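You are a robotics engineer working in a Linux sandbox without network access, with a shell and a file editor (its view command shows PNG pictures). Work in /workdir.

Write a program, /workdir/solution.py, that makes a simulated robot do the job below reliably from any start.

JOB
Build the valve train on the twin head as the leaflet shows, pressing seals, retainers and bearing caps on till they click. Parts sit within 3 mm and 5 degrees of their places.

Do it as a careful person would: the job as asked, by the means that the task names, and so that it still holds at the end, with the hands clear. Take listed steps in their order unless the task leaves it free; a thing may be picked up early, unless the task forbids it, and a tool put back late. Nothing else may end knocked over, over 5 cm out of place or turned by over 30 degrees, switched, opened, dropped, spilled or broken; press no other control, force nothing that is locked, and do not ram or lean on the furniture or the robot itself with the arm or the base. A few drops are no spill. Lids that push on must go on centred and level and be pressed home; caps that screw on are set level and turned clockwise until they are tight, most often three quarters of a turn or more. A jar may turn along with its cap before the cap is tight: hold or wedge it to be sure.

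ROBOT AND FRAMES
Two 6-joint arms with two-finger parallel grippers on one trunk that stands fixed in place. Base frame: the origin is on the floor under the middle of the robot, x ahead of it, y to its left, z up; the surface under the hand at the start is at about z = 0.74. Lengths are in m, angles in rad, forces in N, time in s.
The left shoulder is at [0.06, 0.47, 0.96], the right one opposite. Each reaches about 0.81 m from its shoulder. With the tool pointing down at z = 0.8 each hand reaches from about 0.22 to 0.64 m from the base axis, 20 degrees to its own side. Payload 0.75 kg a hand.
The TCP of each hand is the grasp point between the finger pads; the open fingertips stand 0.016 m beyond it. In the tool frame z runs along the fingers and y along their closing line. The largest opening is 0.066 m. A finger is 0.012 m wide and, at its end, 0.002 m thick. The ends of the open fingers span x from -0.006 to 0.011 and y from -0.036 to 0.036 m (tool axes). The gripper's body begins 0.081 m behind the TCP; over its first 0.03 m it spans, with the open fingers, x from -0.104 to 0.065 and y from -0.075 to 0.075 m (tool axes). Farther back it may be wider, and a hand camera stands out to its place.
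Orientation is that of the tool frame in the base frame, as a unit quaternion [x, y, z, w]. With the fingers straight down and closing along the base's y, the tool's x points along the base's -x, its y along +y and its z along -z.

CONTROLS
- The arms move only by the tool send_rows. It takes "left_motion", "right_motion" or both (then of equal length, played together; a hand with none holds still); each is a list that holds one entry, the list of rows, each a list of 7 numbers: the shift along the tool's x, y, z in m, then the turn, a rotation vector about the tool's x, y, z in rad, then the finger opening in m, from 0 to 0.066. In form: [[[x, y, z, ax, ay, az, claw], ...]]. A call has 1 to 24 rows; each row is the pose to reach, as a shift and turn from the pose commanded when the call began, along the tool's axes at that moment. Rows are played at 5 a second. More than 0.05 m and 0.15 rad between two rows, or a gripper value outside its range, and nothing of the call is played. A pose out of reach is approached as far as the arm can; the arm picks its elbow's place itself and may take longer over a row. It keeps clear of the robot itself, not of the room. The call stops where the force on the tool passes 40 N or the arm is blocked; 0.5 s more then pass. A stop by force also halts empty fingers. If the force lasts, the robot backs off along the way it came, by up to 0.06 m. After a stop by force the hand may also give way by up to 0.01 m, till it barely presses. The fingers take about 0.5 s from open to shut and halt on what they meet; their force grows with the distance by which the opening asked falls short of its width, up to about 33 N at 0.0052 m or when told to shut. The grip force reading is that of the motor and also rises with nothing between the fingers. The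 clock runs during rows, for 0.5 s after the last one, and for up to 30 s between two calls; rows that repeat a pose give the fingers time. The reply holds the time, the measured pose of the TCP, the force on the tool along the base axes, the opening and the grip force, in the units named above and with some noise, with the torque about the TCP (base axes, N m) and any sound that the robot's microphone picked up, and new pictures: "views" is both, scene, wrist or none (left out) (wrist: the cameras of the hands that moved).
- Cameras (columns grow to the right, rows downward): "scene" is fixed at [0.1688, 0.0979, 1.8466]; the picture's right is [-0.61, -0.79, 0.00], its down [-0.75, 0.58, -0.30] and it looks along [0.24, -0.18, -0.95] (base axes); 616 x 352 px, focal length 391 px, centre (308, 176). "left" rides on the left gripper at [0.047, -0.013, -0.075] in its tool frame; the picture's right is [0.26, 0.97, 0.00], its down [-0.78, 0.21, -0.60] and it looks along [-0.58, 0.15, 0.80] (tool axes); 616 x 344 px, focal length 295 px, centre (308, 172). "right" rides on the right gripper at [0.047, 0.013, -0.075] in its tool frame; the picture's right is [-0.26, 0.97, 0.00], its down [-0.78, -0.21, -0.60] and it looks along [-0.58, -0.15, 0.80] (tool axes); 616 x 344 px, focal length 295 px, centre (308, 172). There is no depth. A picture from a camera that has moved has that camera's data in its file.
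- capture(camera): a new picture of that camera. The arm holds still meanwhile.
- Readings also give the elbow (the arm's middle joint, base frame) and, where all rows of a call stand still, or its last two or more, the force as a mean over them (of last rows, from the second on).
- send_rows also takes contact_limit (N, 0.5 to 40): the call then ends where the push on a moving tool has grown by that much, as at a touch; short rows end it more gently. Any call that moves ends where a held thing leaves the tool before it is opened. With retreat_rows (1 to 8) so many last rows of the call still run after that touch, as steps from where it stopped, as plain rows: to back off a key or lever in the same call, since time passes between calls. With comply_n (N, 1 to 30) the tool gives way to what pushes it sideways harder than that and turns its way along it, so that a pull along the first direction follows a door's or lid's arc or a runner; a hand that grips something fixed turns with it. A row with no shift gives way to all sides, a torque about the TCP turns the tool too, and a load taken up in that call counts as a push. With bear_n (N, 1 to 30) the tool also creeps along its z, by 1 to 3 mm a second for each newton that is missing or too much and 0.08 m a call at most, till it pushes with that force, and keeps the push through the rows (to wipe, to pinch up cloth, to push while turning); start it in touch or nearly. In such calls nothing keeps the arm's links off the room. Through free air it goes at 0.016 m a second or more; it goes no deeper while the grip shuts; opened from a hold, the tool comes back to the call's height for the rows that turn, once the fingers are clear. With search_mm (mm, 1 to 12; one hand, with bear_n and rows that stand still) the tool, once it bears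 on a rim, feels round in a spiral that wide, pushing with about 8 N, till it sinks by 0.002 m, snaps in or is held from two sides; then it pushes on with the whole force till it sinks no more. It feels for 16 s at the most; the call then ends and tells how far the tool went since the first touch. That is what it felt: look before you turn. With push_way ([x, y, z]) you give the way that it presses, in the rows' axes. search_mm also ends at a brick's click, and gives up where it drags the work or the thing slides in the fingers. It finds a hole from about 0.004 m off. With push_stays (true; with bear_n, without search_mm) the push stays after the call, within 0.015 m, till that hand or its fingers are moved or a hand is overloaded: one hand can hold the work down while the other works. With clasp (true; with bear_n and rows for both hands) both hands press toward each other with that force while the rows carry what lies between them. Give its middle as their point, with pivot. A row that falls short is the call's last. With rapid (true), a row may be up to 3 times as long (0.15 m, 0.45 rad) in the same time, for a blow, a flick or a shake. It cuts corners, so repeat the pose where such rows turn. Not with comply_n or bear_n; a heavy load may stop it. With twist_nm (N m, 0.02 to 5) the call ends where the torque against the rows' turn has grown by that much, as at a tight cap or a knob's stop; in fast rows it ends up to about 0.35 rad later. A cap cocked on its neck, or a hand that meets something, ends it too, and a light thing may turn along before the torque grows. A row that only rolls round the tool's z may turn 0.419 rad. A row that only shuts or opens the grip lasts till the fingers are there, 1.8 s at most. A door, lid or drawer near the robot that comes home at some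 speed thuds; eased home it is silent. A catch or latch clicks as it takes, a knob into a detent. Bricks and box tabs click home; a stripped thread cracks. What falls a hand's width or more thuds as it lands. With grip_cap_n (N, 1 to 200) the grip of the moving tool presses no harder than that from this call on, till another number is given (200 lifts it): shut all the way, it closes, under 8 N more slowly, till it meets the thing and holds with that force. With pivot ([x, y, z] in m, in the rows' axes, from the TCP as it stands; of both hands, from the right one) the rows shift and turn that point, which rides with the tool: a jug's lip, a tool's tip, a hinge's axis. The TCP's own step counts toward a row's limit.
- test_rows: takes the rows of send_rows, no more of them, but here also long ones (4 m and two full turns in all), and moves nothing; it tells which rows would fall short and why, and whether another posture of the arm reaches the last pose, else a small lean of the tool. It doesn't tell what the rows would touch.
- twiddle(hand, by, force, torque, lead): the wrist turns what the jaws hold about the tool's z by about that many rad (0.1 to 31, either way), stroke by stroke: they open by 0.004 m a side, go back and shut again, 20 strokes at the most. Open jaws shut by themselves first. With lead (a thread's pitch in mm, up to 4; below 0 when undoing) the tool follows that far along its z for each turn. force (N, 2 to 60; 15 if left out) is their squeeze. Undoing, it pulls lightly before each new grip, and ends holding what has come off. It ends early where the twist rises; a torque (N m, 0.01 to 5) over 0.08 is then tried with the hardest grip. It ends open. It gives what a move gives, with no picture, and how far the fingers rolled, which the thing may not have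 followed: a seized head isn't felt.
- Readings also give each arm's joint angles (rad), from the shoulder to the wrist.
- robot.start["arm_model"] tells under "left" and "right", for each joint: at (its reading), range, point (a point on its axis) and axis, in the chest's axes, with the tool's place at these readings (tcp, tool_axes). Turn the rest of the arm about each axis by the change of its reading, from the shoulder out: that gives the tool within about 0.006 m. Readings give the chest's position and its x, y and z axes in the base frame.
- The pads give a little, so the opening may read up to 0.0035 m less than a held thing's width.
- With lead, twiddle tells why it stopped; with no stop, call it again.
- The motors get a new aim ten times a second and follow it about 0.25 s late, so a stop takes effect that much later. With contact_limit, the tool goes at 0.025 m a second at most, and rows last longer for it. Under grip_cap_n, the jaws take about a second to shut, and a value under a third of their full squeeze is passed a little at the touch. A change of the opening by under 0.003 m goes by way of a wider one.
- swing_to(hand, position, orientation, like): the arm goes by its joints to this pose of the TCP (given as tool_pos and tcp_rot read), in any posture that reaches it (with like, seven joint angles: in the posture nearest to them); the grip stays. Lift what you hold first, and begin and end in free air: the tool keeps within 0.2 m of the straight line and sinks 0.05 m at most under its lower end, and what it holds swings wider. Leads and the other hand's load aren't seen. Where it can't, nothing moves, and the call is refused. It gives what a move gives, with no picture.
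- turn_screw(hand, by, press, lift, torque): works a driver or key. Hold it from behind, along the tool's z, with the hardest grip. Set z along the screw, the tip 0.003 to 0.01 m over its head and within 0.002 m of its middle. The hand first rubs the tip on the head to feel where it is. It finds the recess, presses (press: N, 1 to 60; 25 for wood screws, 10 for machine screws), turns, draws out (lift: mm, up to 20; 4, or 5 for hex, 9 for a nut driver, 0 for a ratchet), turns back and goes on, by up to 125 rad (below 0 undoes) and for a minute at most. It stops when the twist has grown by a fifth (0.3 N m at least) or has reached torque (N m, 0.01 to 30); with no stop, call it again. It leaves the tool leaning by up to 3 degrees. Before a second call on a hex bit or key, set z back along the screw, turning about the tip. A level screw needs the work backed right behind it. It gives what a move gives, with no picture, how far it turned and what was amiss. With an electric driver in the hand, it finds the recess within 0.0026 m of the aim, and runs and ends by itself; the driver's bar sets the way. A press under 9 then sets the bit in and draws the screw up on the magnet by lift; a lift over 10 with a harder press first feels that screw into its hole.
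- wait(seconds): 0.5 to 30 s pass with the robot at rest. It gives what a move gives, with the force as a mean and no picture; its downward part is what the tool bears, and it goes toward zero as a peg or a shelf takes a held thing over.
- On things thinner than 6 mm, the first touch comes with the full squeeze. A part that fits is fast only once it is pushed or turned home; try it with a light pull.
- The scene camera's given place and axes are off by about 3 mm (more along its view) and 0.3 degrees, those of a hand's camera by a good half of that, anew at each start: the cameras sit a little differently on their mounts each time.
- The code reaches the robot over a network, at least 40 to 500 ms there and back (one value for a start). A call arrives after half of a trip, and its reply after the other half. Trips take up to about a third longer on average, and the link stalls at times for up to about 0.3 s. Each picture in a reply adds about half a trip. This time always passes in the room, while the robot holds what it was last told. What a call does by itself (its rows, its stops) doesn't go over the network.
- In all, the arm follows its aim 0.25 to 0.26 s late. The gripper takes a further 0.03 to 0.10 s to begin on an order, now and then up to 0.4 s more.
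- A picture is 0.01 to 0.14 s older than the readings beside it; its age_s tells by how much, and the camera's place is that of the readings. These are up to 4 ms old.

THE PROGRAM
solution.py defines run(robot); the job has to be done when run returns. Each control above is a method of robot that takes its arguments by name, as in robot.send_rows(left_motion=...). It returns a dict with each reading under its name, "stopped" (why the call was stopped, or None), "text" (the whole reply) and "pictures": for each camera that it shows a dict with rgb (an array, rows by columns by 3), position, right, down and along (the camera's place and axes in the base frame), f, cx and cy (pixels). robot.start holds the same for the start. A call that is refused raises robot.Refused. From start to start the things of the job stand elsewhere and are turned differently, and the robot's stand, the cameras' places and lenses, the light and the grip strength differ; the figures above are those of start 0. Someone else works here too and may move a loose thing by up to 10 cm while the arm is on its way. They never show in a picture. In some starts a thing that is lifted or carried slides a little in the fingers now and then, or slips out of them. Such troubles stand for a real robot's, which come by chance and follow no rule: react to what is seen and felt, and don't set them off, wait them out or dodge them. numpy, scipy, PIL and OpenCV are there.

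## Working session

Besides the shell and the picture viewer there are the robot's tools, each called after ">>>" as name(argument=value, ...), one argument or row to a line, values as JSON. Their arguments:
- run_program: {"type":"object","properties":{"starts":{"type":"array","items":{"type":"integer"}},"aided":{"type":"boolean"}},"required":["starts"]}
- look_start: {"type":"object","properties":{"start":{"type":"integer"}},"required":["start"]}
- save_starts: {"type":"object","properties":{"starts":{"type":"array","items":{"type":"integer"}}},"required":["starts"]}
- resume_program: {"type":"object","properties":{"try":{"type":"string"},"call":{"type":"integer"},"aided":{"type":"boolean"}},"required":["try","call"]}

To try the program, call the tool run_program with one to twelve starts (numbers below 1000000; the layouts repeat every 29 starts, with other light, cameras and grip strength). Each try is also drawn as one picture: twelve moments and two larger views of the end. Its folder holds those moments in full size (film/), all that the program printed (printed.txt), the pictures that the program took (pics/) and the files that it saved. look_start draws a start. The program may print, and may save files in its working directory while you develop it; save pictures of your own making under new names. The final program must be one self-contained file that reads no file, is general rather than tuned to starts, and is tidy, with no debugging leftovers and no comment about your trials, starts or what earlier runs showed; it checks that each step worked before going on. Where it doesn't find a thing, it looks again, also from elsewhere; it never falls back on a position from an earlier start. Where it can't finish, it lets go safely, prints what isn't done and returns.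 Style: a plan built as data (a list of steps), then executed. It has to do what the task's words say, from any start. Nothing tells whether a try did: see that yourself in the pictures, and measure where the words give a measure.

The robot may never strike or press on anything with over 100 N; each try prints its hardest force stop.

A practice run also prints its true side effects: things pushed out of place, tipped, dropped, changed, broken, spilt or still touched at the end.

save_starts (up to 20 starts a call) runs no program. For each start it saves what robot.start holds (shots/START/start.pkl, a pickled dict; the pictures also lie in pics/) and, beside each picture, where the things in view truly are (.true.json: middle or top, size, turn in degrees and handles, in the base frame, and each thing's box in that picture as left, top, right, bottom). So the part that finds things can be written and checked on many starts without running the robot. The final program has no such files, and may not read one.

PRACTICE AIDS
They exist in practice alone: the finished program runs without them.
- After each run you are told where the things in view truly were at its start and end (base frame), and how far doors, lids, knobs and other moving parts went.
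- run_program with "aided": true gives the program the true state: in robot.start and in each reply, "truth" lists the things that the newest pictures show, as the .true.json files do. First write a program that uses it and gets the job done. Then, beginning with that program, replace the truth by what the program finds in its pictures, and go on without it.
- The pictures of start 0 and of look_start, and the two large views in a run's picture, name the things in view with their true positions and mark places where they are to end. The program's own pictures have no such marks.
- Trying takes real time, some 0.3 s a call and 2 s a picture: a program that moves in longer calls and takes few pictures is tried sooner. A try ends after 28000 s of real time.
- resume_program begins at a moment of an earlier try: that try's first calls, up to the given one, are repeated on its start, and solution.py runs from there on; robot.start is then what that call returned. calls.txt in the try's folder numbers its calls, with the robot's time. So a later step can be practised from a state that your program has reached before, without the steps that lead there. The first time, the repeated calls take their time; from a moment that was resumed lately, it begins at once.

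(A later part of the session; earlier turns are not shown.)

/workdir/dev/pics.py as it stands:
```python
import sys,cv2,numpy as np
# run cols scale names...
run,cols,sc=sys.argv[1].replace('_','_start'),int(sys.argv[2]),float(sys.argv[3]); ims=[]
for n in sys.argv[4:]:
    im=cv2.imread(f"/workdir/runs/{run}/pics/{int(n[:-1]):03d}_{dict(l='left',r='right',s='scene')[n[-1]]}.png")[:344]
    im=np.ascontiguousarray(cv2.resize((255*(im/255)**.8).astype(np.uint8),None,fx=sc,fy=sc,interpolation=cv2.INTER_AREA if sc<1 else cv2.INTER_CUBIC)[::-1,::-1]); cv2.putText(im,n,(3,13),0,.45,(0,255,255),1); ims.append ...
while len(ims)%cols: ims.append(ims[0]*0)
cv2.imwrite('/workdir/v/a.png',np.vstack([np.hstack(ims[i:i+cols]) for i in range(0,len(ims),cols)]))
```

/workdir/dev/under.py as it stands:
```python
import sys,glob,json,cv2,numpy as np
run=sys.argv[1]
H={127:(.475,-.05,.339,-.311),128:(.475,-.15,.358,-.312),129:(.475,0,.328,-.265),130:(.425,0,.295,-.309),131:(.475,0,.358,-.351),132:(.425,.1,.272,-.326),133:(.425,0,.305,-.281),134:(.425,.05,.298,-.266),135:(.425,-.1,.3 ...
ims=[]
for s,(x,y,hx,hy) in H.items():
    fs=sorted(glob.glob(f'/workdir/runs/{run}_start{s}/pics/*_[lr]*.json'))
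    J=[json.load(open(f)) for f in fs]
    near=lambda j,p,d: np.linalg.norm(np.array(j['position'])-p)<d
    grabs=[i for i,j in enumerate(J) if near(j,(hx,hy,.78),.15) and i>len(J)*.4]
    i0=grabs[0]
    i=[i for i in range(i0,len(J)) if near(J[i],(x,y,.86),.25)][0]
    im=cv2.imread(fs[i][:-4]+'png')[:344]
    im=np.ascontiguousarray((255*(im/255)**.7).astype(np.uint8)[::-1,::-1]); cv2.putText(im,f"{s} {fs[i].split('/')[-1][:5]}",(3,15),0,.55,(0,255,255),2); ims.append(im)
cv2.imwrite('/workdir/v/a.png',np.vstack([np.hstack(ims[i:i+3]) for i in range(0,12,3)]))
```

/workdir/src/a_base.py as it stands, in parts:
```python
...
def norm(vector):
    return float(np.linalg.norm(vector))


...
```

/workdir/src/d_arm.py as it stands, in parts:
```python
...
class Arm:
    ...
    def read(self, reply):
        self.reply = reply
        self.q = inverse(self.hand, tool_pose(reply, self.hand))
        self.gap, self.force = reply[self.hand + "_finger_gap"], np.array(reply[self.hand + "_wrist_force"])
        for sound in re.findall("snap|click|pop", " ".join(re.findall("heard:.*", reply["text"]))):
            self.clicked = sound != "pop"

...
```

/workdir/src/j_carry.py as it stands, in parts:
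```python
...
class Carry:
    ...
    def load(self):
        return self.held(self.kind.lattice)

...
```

View /workdir/v/a.png

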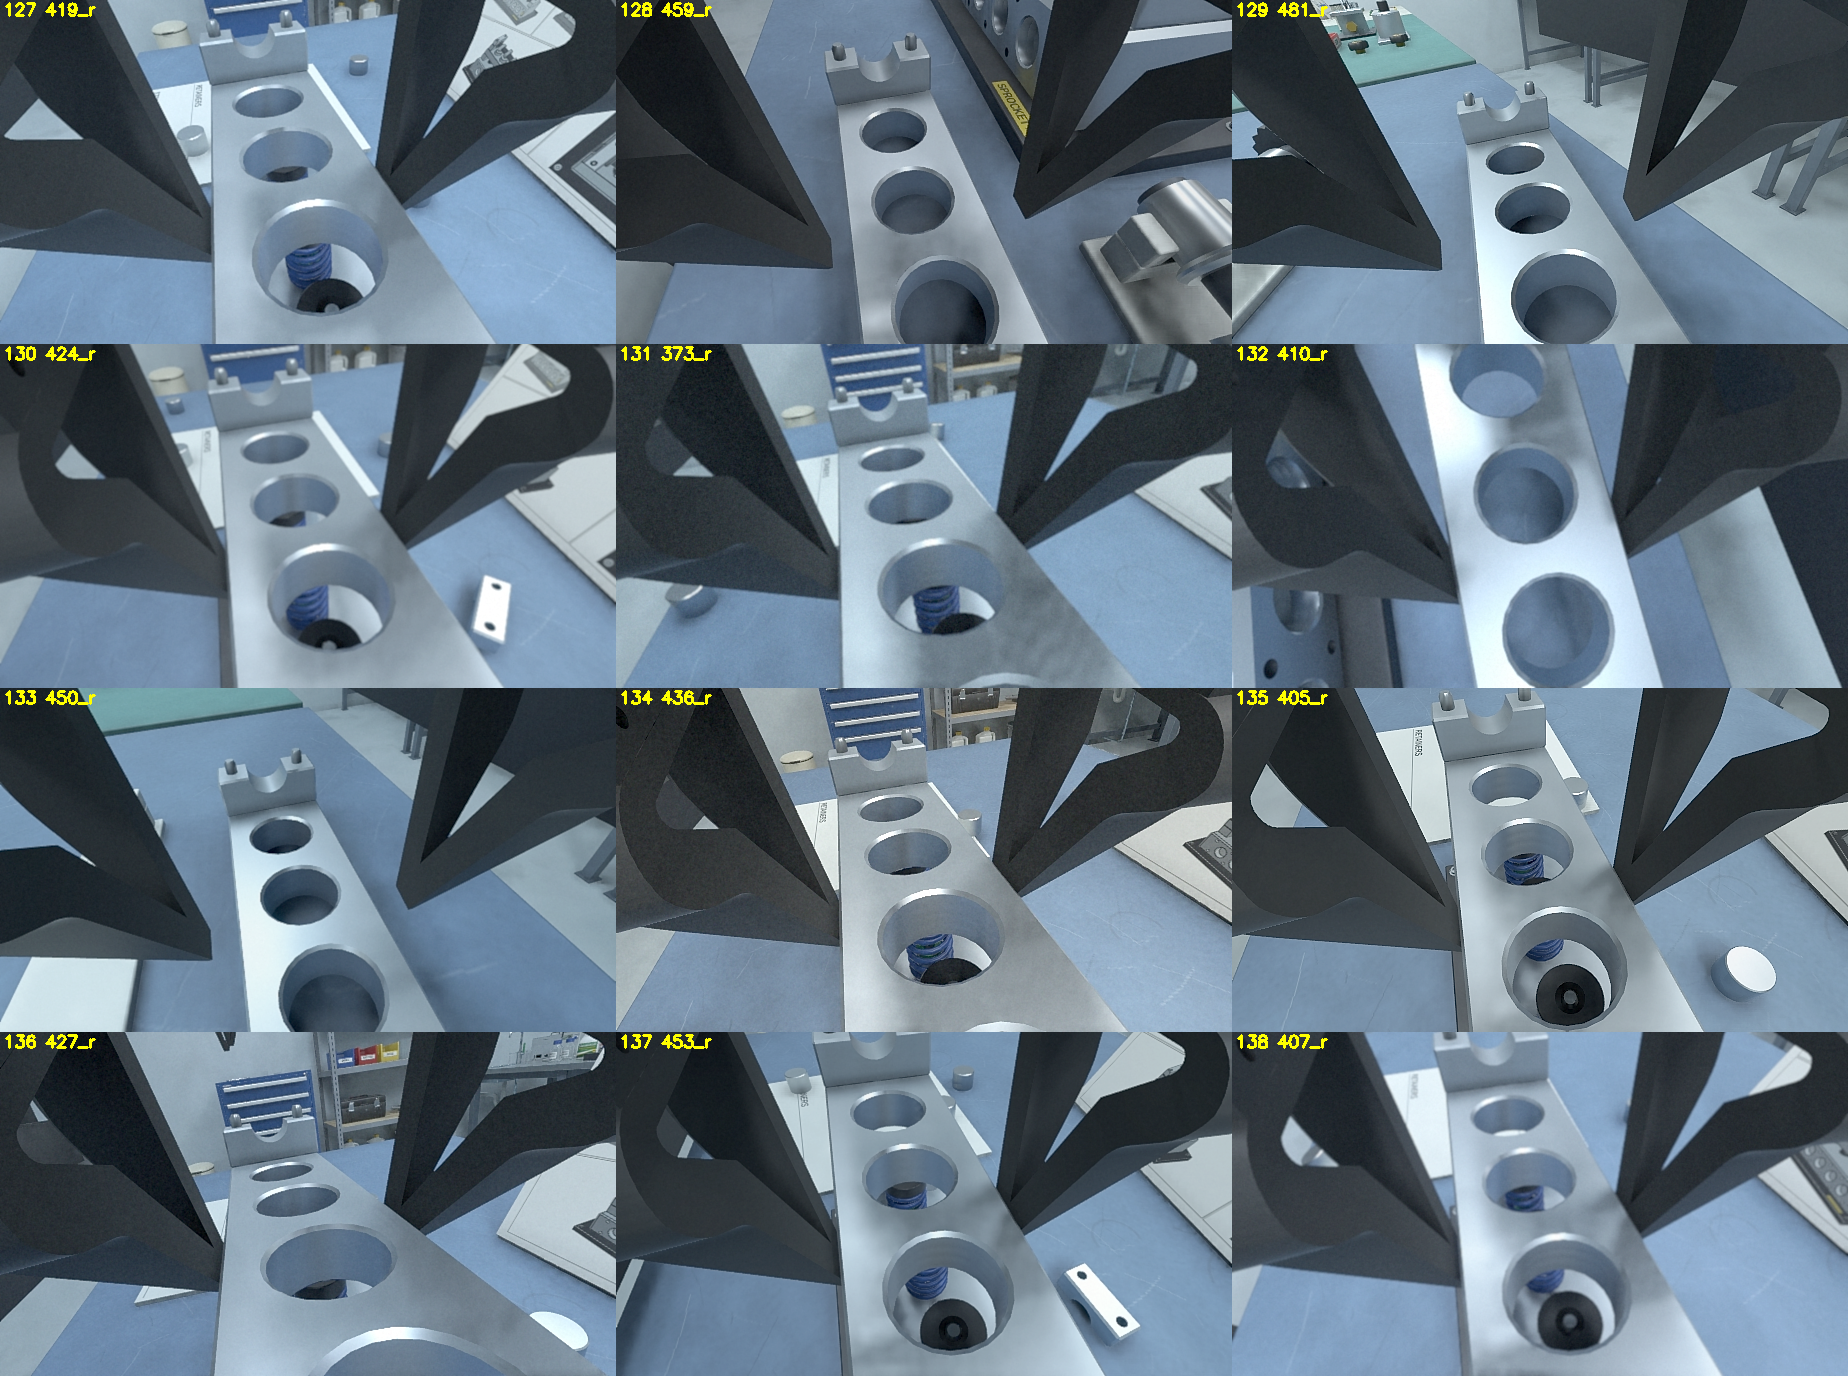

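```bash
cd /workdir; export OMP_NUM_THREADS=1; python - <<'E'
s=open('/workdir/dev/under.py').read()
s=s.replace("    i=[i for i in range(i0,len(J)) if near(J[i],(x,y,.86),.25)][0]\n","""    def sees(j):
        d=np.array([(x,y+k,.83) for k in (-.063,-.021,.021,.063)])-j['position']
        z=d@j['along']; u=308+295*(d@j['right'])/z; v=172+295*(d@j['down'])/z
        return ((z>.03)&(z<.4)&(u>0)&(u<616)&(v>0)&(v<344)).sum()
    c=[i for i in range(i0) if sees(J[i])>=4]
    i=c[-1]; print(s,fs[i].split('/')[-1],'grab',fs[i0].split('/')[-1])
""")
open('/workdir/dev/under.py','w').write(s)
E
python dev/under.py 027
```

```text
127 412_right.json grab 414_right.json
128 458_right.json grab 459_right.json
129 424_left.json grab 481_right.json
130 370_left.json grab 417_right.json
131 324_left.json grab 366_right.json
132 333_left.json grab 401_right.json
133 404_left.json grab 450_right.json
134 395_left.json grab 431_right.json
135 333_left.json grab 398_right.json
136 399_left.json grab 420_right.json
137 377_left.json grab 434_right.json
138 360_right.json grab 398_right.json
```

View /workdir/v/a.png

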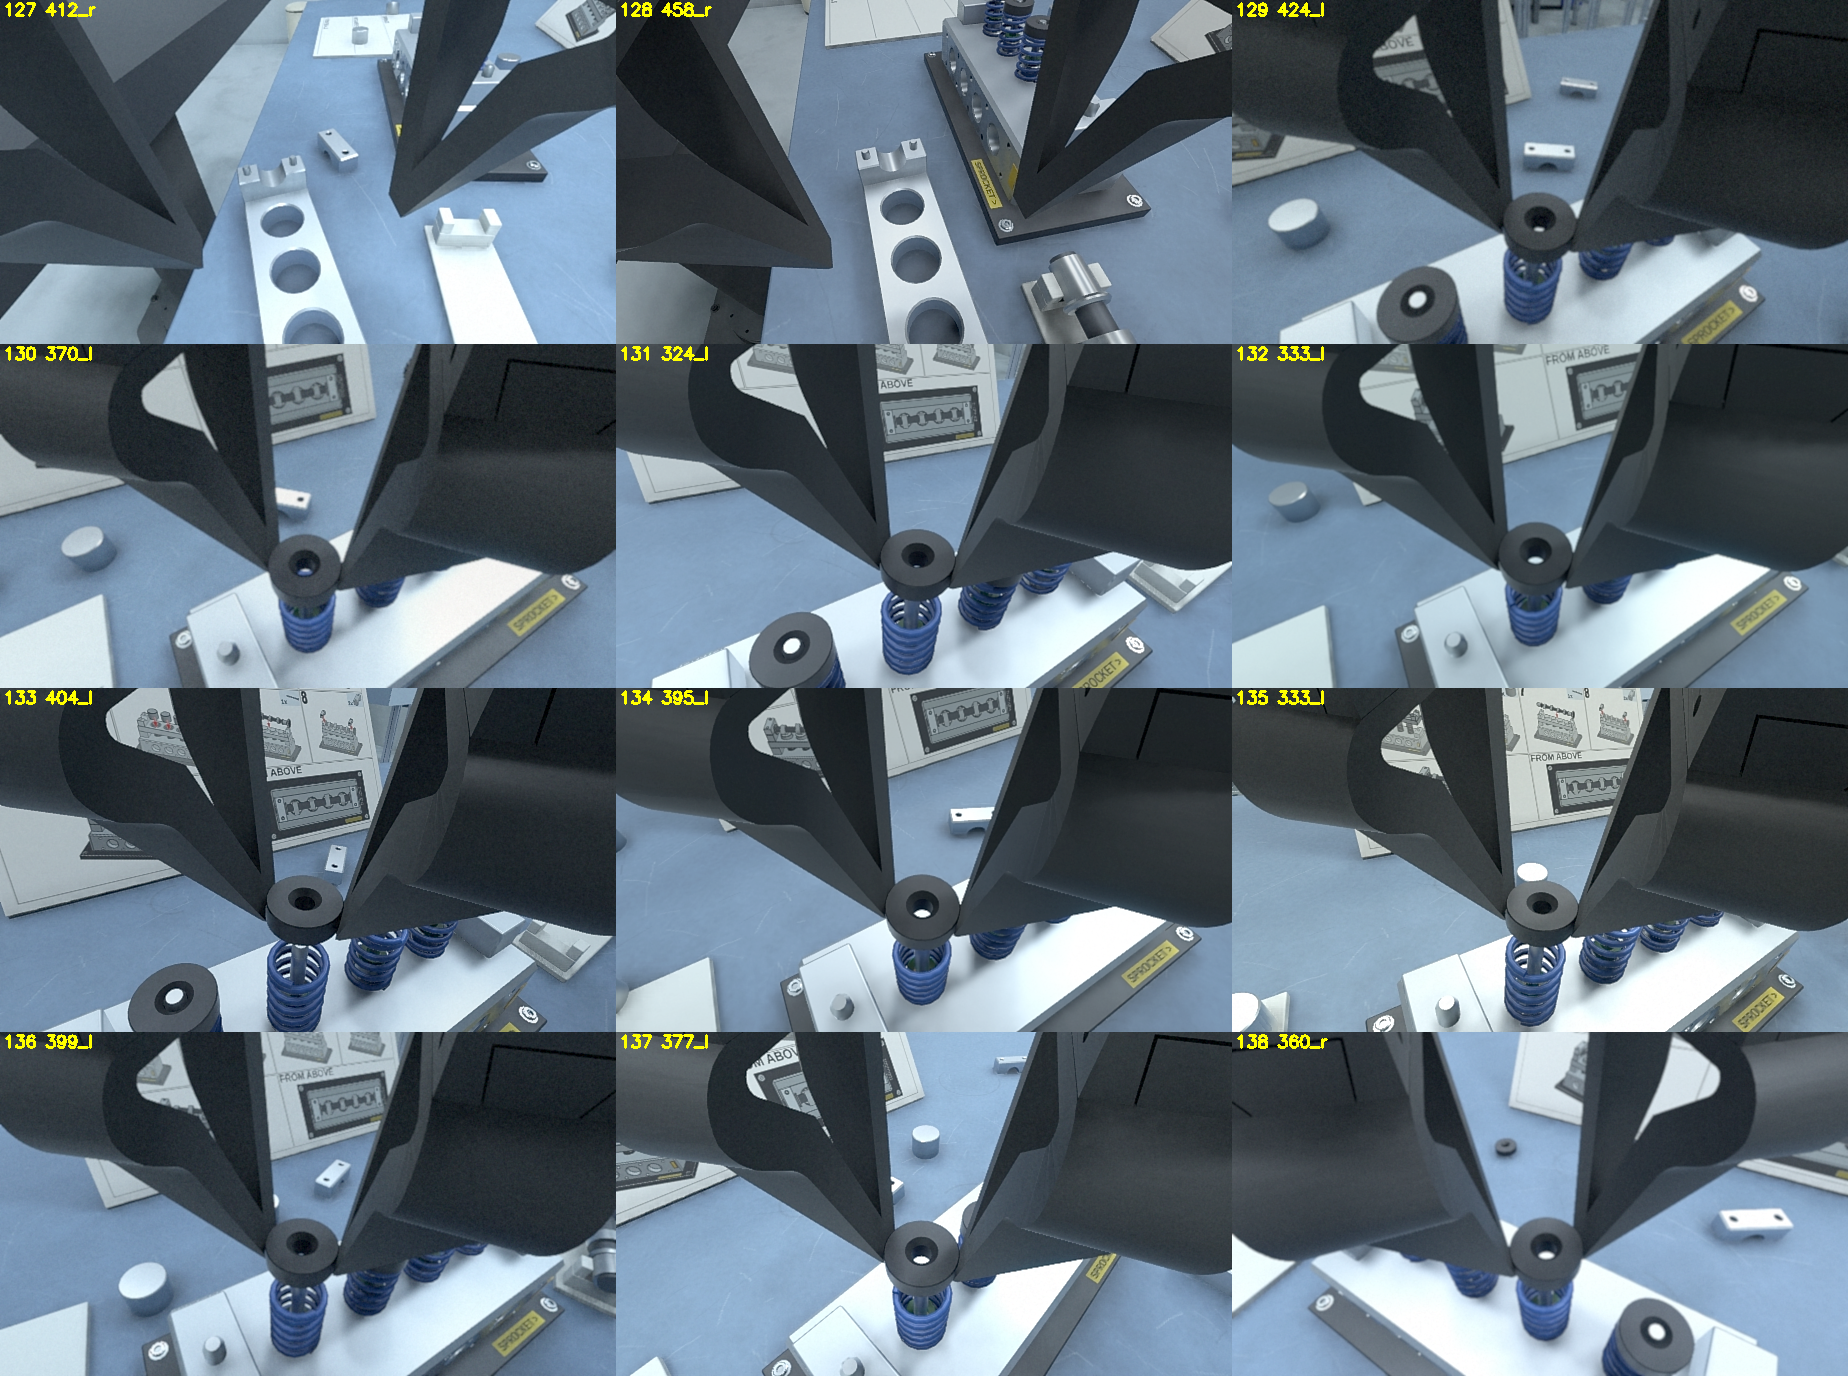

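```bash
cd /workdir; python - <<'E'
import glob,json,numpy as np
for f in sorted(glob.glob('/workdir/runs/027_start134/pics/*_[lr]*.json')):
    n=int(f.split('/')[-1][:3])
    if n<215:
        j=json.load(open(f)); print(f.split('/')[-1][:5],np.round(j['position'],3),np.round(j['along'],2))
E
sed -n 60,200p runs/027_start134/calls.txt | awk '{printf "%s:%s ", $1,$2; if (NF>4) printf "(%s) ", $0}'
```

```text
000_l [0.26  0.33  1.144] [ 0.57  0.16 -0.81]
000_r [0.24  0.037 1.071] [ 0.57 -0.17 -0.8 ]
003_l [0.484 0.29  1.038] [ 0.21  0.1  -0.97]
003_r [ 0.485 -0.293  1.031] [ 0.2  -0.11 -0.97]
004_l [0.479 0.375 1.035] [ 0.27  0.32 -0.91]
004_r [ 0.48  -0.375  1.035] [ 0.28 -0.33 -0.9 ]
006_l [0.441 0.563 1.039] [ 0.1  -0.22 -0.97]
006_r [ 0.441 -0.564  1.039] [ 0.1   0.22 -0.97]
008_l [0.566 0.446 1.088] [ 0.15 -0.05 -0.99]
008_r [ 0.566 -0.446  1.088] [ 0.15  0.05 -0.99]
009_l [0.241 0.564 1.039] [ 0.1  -0.22 -0.97]
009_r [ 0.242 -0.564  1.041] [ 0.1   0.22 -0.97]
011_l [0.239 0.439 1.086] [ 0.14  0.06 -0.99]
011_r [ 0.239 -0.439  1.09 ] [ 0.14 -0.06 -0.99]
012_l [0.24  0.263 1.088] [ 0.1  -0.22 -0.97]
012_r [ 0.239 -0.262  1.086] [ 0.09  0.22 -0.97]
013_l [0.376 0.293 1.054] [ 0.3  -0.52 -0.8 ]
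013_r [ 0.375 -0.292  1.054] [ 0.29  0.52 -0.8 ]
015_l [0.486 0.247 1.055] [ 0.15 -0.58 -0.8 ]
015_r [ 0.487 -0.249  1.054] [ 0.15  0.57 -0.8 ]
016_l [0.454 0.23  1.065] [-0.06 -0.43 -0.9 ]
016_r [ 0.454 -0.233  1.064] [-0.07  0.42 -0.9 ]
017_l [0.511 0.231 1.064] [-0.17 -0.39 -0.91]
017_r [ 0.512 -0.232  1.063] [-0.17  0.38 -0.91]
021_l [0.312 0.26  0.904] [ 0.61 -0.22 -0.76]
023_l [0.322 0.255 0.853] [ 0.61 -0.22 -0.76]
029_l [0.38  0.063 0.961] [ 0.51 -0.39 -0.77]
030_l [0.387 0.06  0.951] [ 0.48 -0.36 -0.8 ]
055_l [0.29  0.302 0.902] [-0.29  0.57 -0.77]
057_l [0.331 0.408 0.891] [-0.5   0.56 -0.66]
058_l [0.324 0.422 0.845] [-0.49  0.57 -0.66]
067_l [0.373 0.112 0.951] [ 0.6  -0.46 -0.66]
068_l [0.374 0.112 0.94 ] [ 0.6  -0.47 -0.65]
089_l [0.229 0.333 0.906] [ 0.38 -0.03 -0.92]
090_l [0.236 0.348 0.857] [ 0.38 -0.03 -0.92]
102_l [0.212 0.342 0.985] [ 0.2   0.01 -0.98]
103_l [0.287 0.3   0.9  ] [-0.24  0.6  -0.77]
105_l [0.286 0.313 0.851] [-0.24  0.6  -0.77]
110_l [0.381 0.146 0.959] [ 0.51 -0.38 -0.77]
112_l [0.387 0.141 0.947] [ 0.47 -0.36 -0.81]
132_l [0.225 0.317 0.909] [ 0.4   0.09 -0.91]
133_l [0.221 0.312 0.857] [ 0.42  0.09 -0.9 ]
139_l [0.558 0.458 0.899] [ 0.26 -0.36 -0.9 ]
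146_l [0.522 0.56  0.82 ] [ 0.5  -0.86 -0.09]
147_l [0.537 0.521 0.793] [ 0.49 -0.86 -0.11]
156_l [0.574 0.223 0.907] [-0.11 -0.13 -0.99]
163_l [0.49  0.229 0.886] [ 0.7  -0.29 -0.65]
164_l [0.507 0.226 0.838] [ 0.7  -0.28 -0.65]
170_l [0.372 0.025 0.952] [ 0.6  -0.47 -0.65]
171_l [0.377 0.029 0.938] [ 0.59 -0.47 -0.66]
194_l [0.267 0.134 0.915] [ 0.53 -0.38 -0.76]
196_l [0.277 0.125 0.87 ] [ 0.52 -0.37 -0.77]
201_l [0.382 0.064 0.976] [ 0.51 -0.38 -0.77]
202_l [0.382 0.063 0.972] [ 0.52 -0.39 -0.76]
211_l [0.383 0.062 0.937] [ 0.51 -0.37 -0.78]
60:144.4 61:145.7 62:146.9 63:148.2 64:149.5 65:150.7 66:152.0 67:152.9 68:154.1 69:155.6 70:163.5 71:165.1 72:166.2 73:167.5 74:168.8 75:170.1 76:171.2 77:172.3 78:173.7 79:175.0 80:176.2 81:178.4 82:184.4 83:186.1 84:187.2 85:188.5 86:189.8 87:191.2 88:196.6 89:198.1 90:199.5 91:200.8 92:202.1 93:203.3 94:204.6 95:205.8 96:207.1 97:208.4 98:209.7 99:210.9 100:212.2 101:213.5 102:214.7 103:216.0 104:216.9 105:218.1 106:219.6 107:226.2 108:228.1 109:229.3 110:230.6 111:231.8 112:233.5 113:236.8 114:238.5 115:239.9 116:240.8 117:242.1 118:243.8 119:250.8 120:252.8 121:254.0 122:255.3 123:256.6 124:257.8 125:259.1 126:260.9 127:266.4 128:267.7 129:269.4 130:270.6 131:271.5 132:272.8 133:274.2 134:279.9 135:281.6 136:282.7 137:284.0 138:285.3 139:286.9 140:290.1 141:291.5 142:293.0 143:294.2 144:295.5 145:296.8 146:298.0 147:299.3 148:300.6 149:301.8 150:303.1 151:304.4 152:305.6 153:306.5 154:307.8 155:308.8 156:310.1 157:311.4 158:312.6 159:313.9 160:314.8 161:315.6 162:316.9 163:324.3 164:326.6 165:328.0 166:329.3 167:330.5 168:332.2 169:334.5 170:336.7 171:338.3 172:339.6 173:340.8 174:342.1 175:343.4 176:344.6 177:345.9 178:346.8 179:348.4 180:349.6 181:350.9 182:352.2 183:353.4 184:354.7 185:355.9 186:357.2 187:358.5 188:359.4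 189:360.6 190:361.9 191:363.6 192:367.6 193:370.3 194:371.6 195:372.9 196:374.2 197:376.4 198:378.4 199:380.3 200:381.9 
```

```bash
cd /workdir; export OMP_NUM_THREADS=1; python dev/pics.py 027_134 3 1 89l 90l 102l 103l 132l 133l
```

```text
(no output)
```

View /workdir/v/a.png

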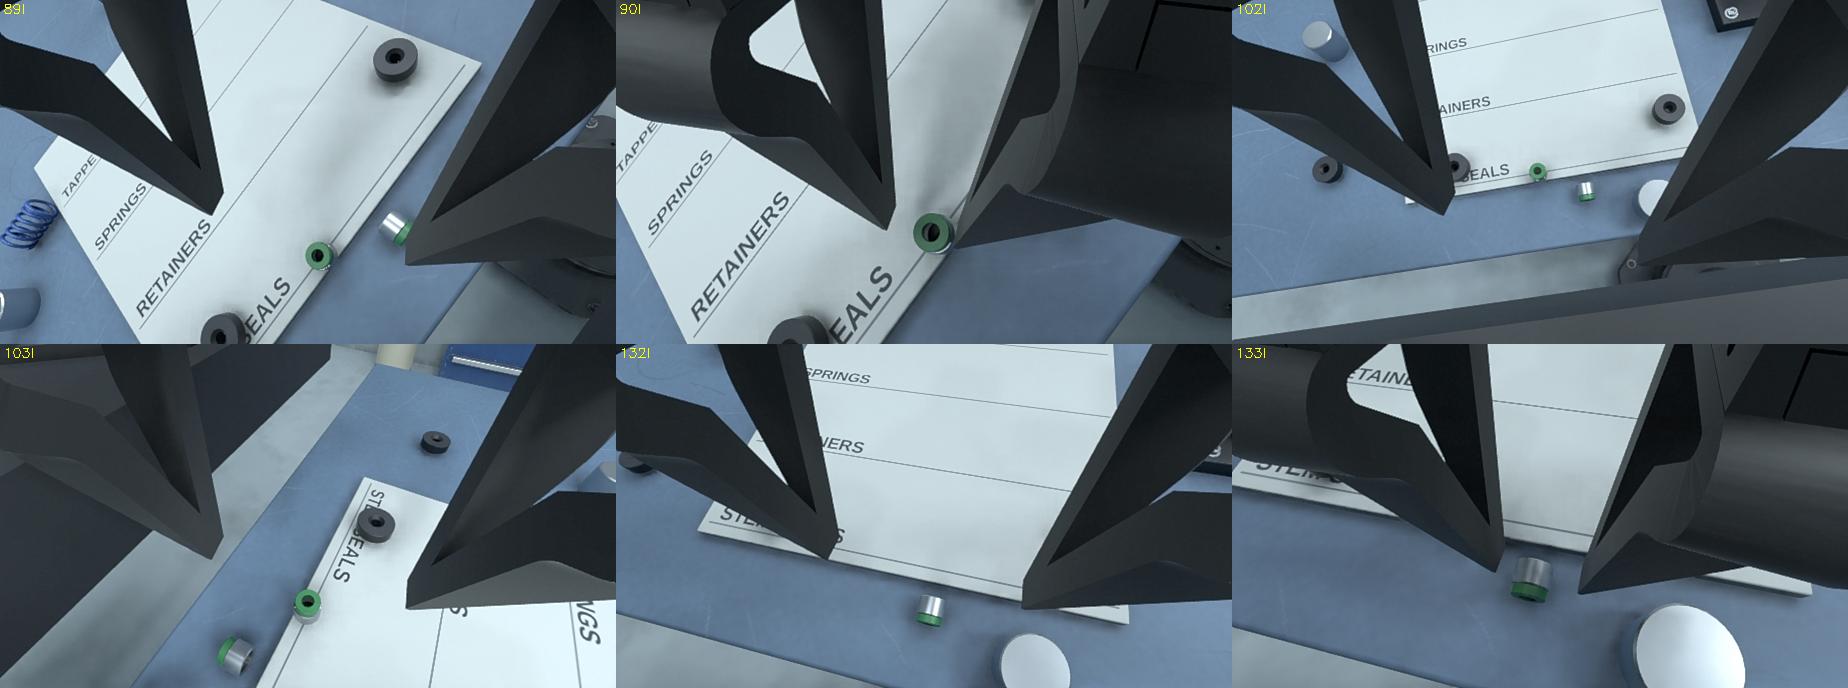

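```bash
cd /workdir; export OMP_NUM_THREADS=1; cat dev/zz.py | head -20; grep -n "def check_seated" -A22 src/i_place.py; grep -n "def fit_closely" -A32 src/h_find.py
```

```text
import sys,cv2,numpy as np
# run cols name:x,y (in the turned picture) ...
run,cols=sys.argv[1].replace('_','_start'),int(sys.argv[2]); ims=[]
for a in sys.argv[3:]:
    n,c=a.split(':'); x,y=map(int,c.split(','))
    im=cv2.imread(f"/workdir/runs/{run}/pics/{int(n[:-1]):03d}_{dict(l='left',r='right',s='scene')[n[-1]]}.png")[:344][::-1,::-1]
    x,y=np.clip(x,75,541),np.clip(y,55,289); im=(255*(im[y-55:y+55,x-75:x+75]/255)**.8).astype(np.uint8)
    im=cv2.resize(im,None,fx=3,fy=3,interpolation=cv2.INTER_CUBIC); cv2.putText(im,n,(3,13),0,.45,(0,255,255),1); ims.append(im)
while len(ims)%cols: ims.append(ims[0]*0)
cv2.imwrite('/workdir/v/a.png',np.vstack([np.hstack(ims[i:i+cols]) for i in range(0,len(ims),cols)]))
171:    def check_seated(self, part, seat):
172-        """Books a part as seated if it shows so from one side or another. Returns whether it does."""
173-        spot = (self.world.head @ seat)(part.kind.shape.bounds[1] * EZ)
174-        seated = any(shows_seated(view, self.world, part.kind, seat) for view in self.look_around(spot, SLANTING))
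175-        if seated:
176-            self.world.book_seated(part, seat)
177-        return seated
178-
179-    def check_lodged(self, kind):
180-        """Books those parts without a catch that have come to lie rightly in a seat."""
181-        for part in self.world.loose(kind):
182-            seat = self.world.seat_under(part)
183-            if seat and not kind.click:
184-                self.check_seated(part, seat)
185-
186-    def seek(self, part, *poses):
187-        """Looks from several sides for a part, round each pose that it may have. Forgets it if it doesn't show."""
188-        world = self.world
189-        for pose in poses or [part.pose]:
190-            part.pose, views = pose, []
191-            for view, least in zip(self.look_around(part.middle, WIDE if part.kind.large else CLOSE), (0.6, 0.5, SURE)):
192-                views.append(view)
193-                seen = self.spot(part, views, 0.13)
139:def fit_closely(kind, view, guesses, prior, distance, blockers=(), pivot=None):
140-    """The best fit to a close view that starts from one of the guesses, turning about the part's middle or a pivot.
141-
142-    Its pose is as like the first guess as may be; its roll tells how far a camshaft's lobes are turned from there.
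143-    """
144-    def best(looks, starts):
145-        return best_fit([fit_thing(looks, view, start, prior, reaches_for(view, start, distance), blockers,
146-                                   None if pivot is None else start.inv(pivot)) for start in starts])
147-
148-    fit = best(kind, guesses)
149-    for looks, alike in kind.closer:
150-        fit = best(looks, [fit.pose @ other for other in alike])
151-    pose = Part(kind, fit.pose).like(guesses[0])
152-    fit.pose, fit.roll = pose, turn_of(pose.r.T @ fit.pose.r)[0] * (kind is CAMSHAFT)
153-    return fit
154-
155-
156-def fit_head(view, world, guess, seat, distance, blockers):
157-    """Where the head stands in a close view of a seat, by its edges and those of what sits firmly on it."""
158-    loose = (SPRING.shape, CAMSHAFT.shape)
159-    shapes = [(shape, seat.inv @ pose) for shape, pose in world.assembly() if shape not in loose]
160-    blockers = blockers + [(shape, guess @ pose) for shape, pose in world.assembly() if shape in loose]
161-    starts = [guess @ seat @ Pose(shift) for shift in around(distance, EX, EY)]
162-    fit = best_fit([fit_edges(view, shapes, start, spread(1.5, 0.4), reaches_for(view, start, distance), blockers)
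163-                    for start in starts])
164-    note("head", fit.share, fit.count, fit.pose.step_from(starts[0]) / U6)
165-    mark(view, shapes, fit.pose, blockers)
166-    return fit.pose @ seat.inv if fit.share > 0.3 else guess
167-
168-
169-def around(distance, *axes):
170-    """No shift and, if a single fit can't be trusted to reach so far, shifts each way along the axes."""
171-    return [np.zeros(3)] + [side * distance * axis for axis in axes for side in (1, -1) if distance > 3 * MM]
```

```bash
cd /workdir; export OMP_NUM_THREADS=1; cat > dev/lobes.py <<'E'
import sys,glob,json,cv2,numpy as np
# the seat check of the camshaft: the wrist picture that sees the shaft most from the side, late in the run
run=sys.argv[1]; ims=[]
H=eval(sys.argv[2])
for s,(x,y) in H.items():
    fs=sorted(glob.glob(f'/workdir/runs/{run}_start{s}/pics/*_[lr]*.json'))
    J=[json.load(open(f)) for f in fs]
    best=None
    for i in range(len(J)-1,len(J)-22,-1):
        j=J[i]; d=np.array([(x,y+k,.866) for k in (-.063,-.021,.021,.063)])-j['position']
        z=d@j['along']; u=308+295*(d@j['right'])/z; v=172+295*(d@j['down'])/z
        n=((z>.03)&(z<.3)&(u>0)&(u<616)&(v>0)&(v<344)).sum()
        c=np.linalg.norm(d.mean(0))
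        if n>=4 and c>.13 and best is None: best=i
    i=best if best is not None else len(J)-1
    im=cv2.imread(fs[i][:-4]+'png')[:344]
    im=np.ascontiguousarray((255*(im/255)**.8).astype(np.uint8)[::-1,::-1]); cv2.putText(im,f"{s} {fs[i].split('/')[-1][:5]}",(3,15),0,.55,(0,255,255),2); ims.append(im)
while len(ims)%3: ims.append(ims[0]*0)
cv2.imwrite('/workdir/v/a.png',np.vstack([np.hstack(ims[i:i+3]) for i in range(0,len(ims),3)]))
E
python dev/lobes.py 027 '{127:(.475,-.05),128:(.475,-.15),129:(.475,0),130:(.425,0),131:(.475,0),132:(.425,.1),133:(.425,0),134:(.425,.05),135:(.425,-.1),136:(.425,0),137:(.375,-.05),138:(.425,-.1)}'
```

```text
(no output)
```

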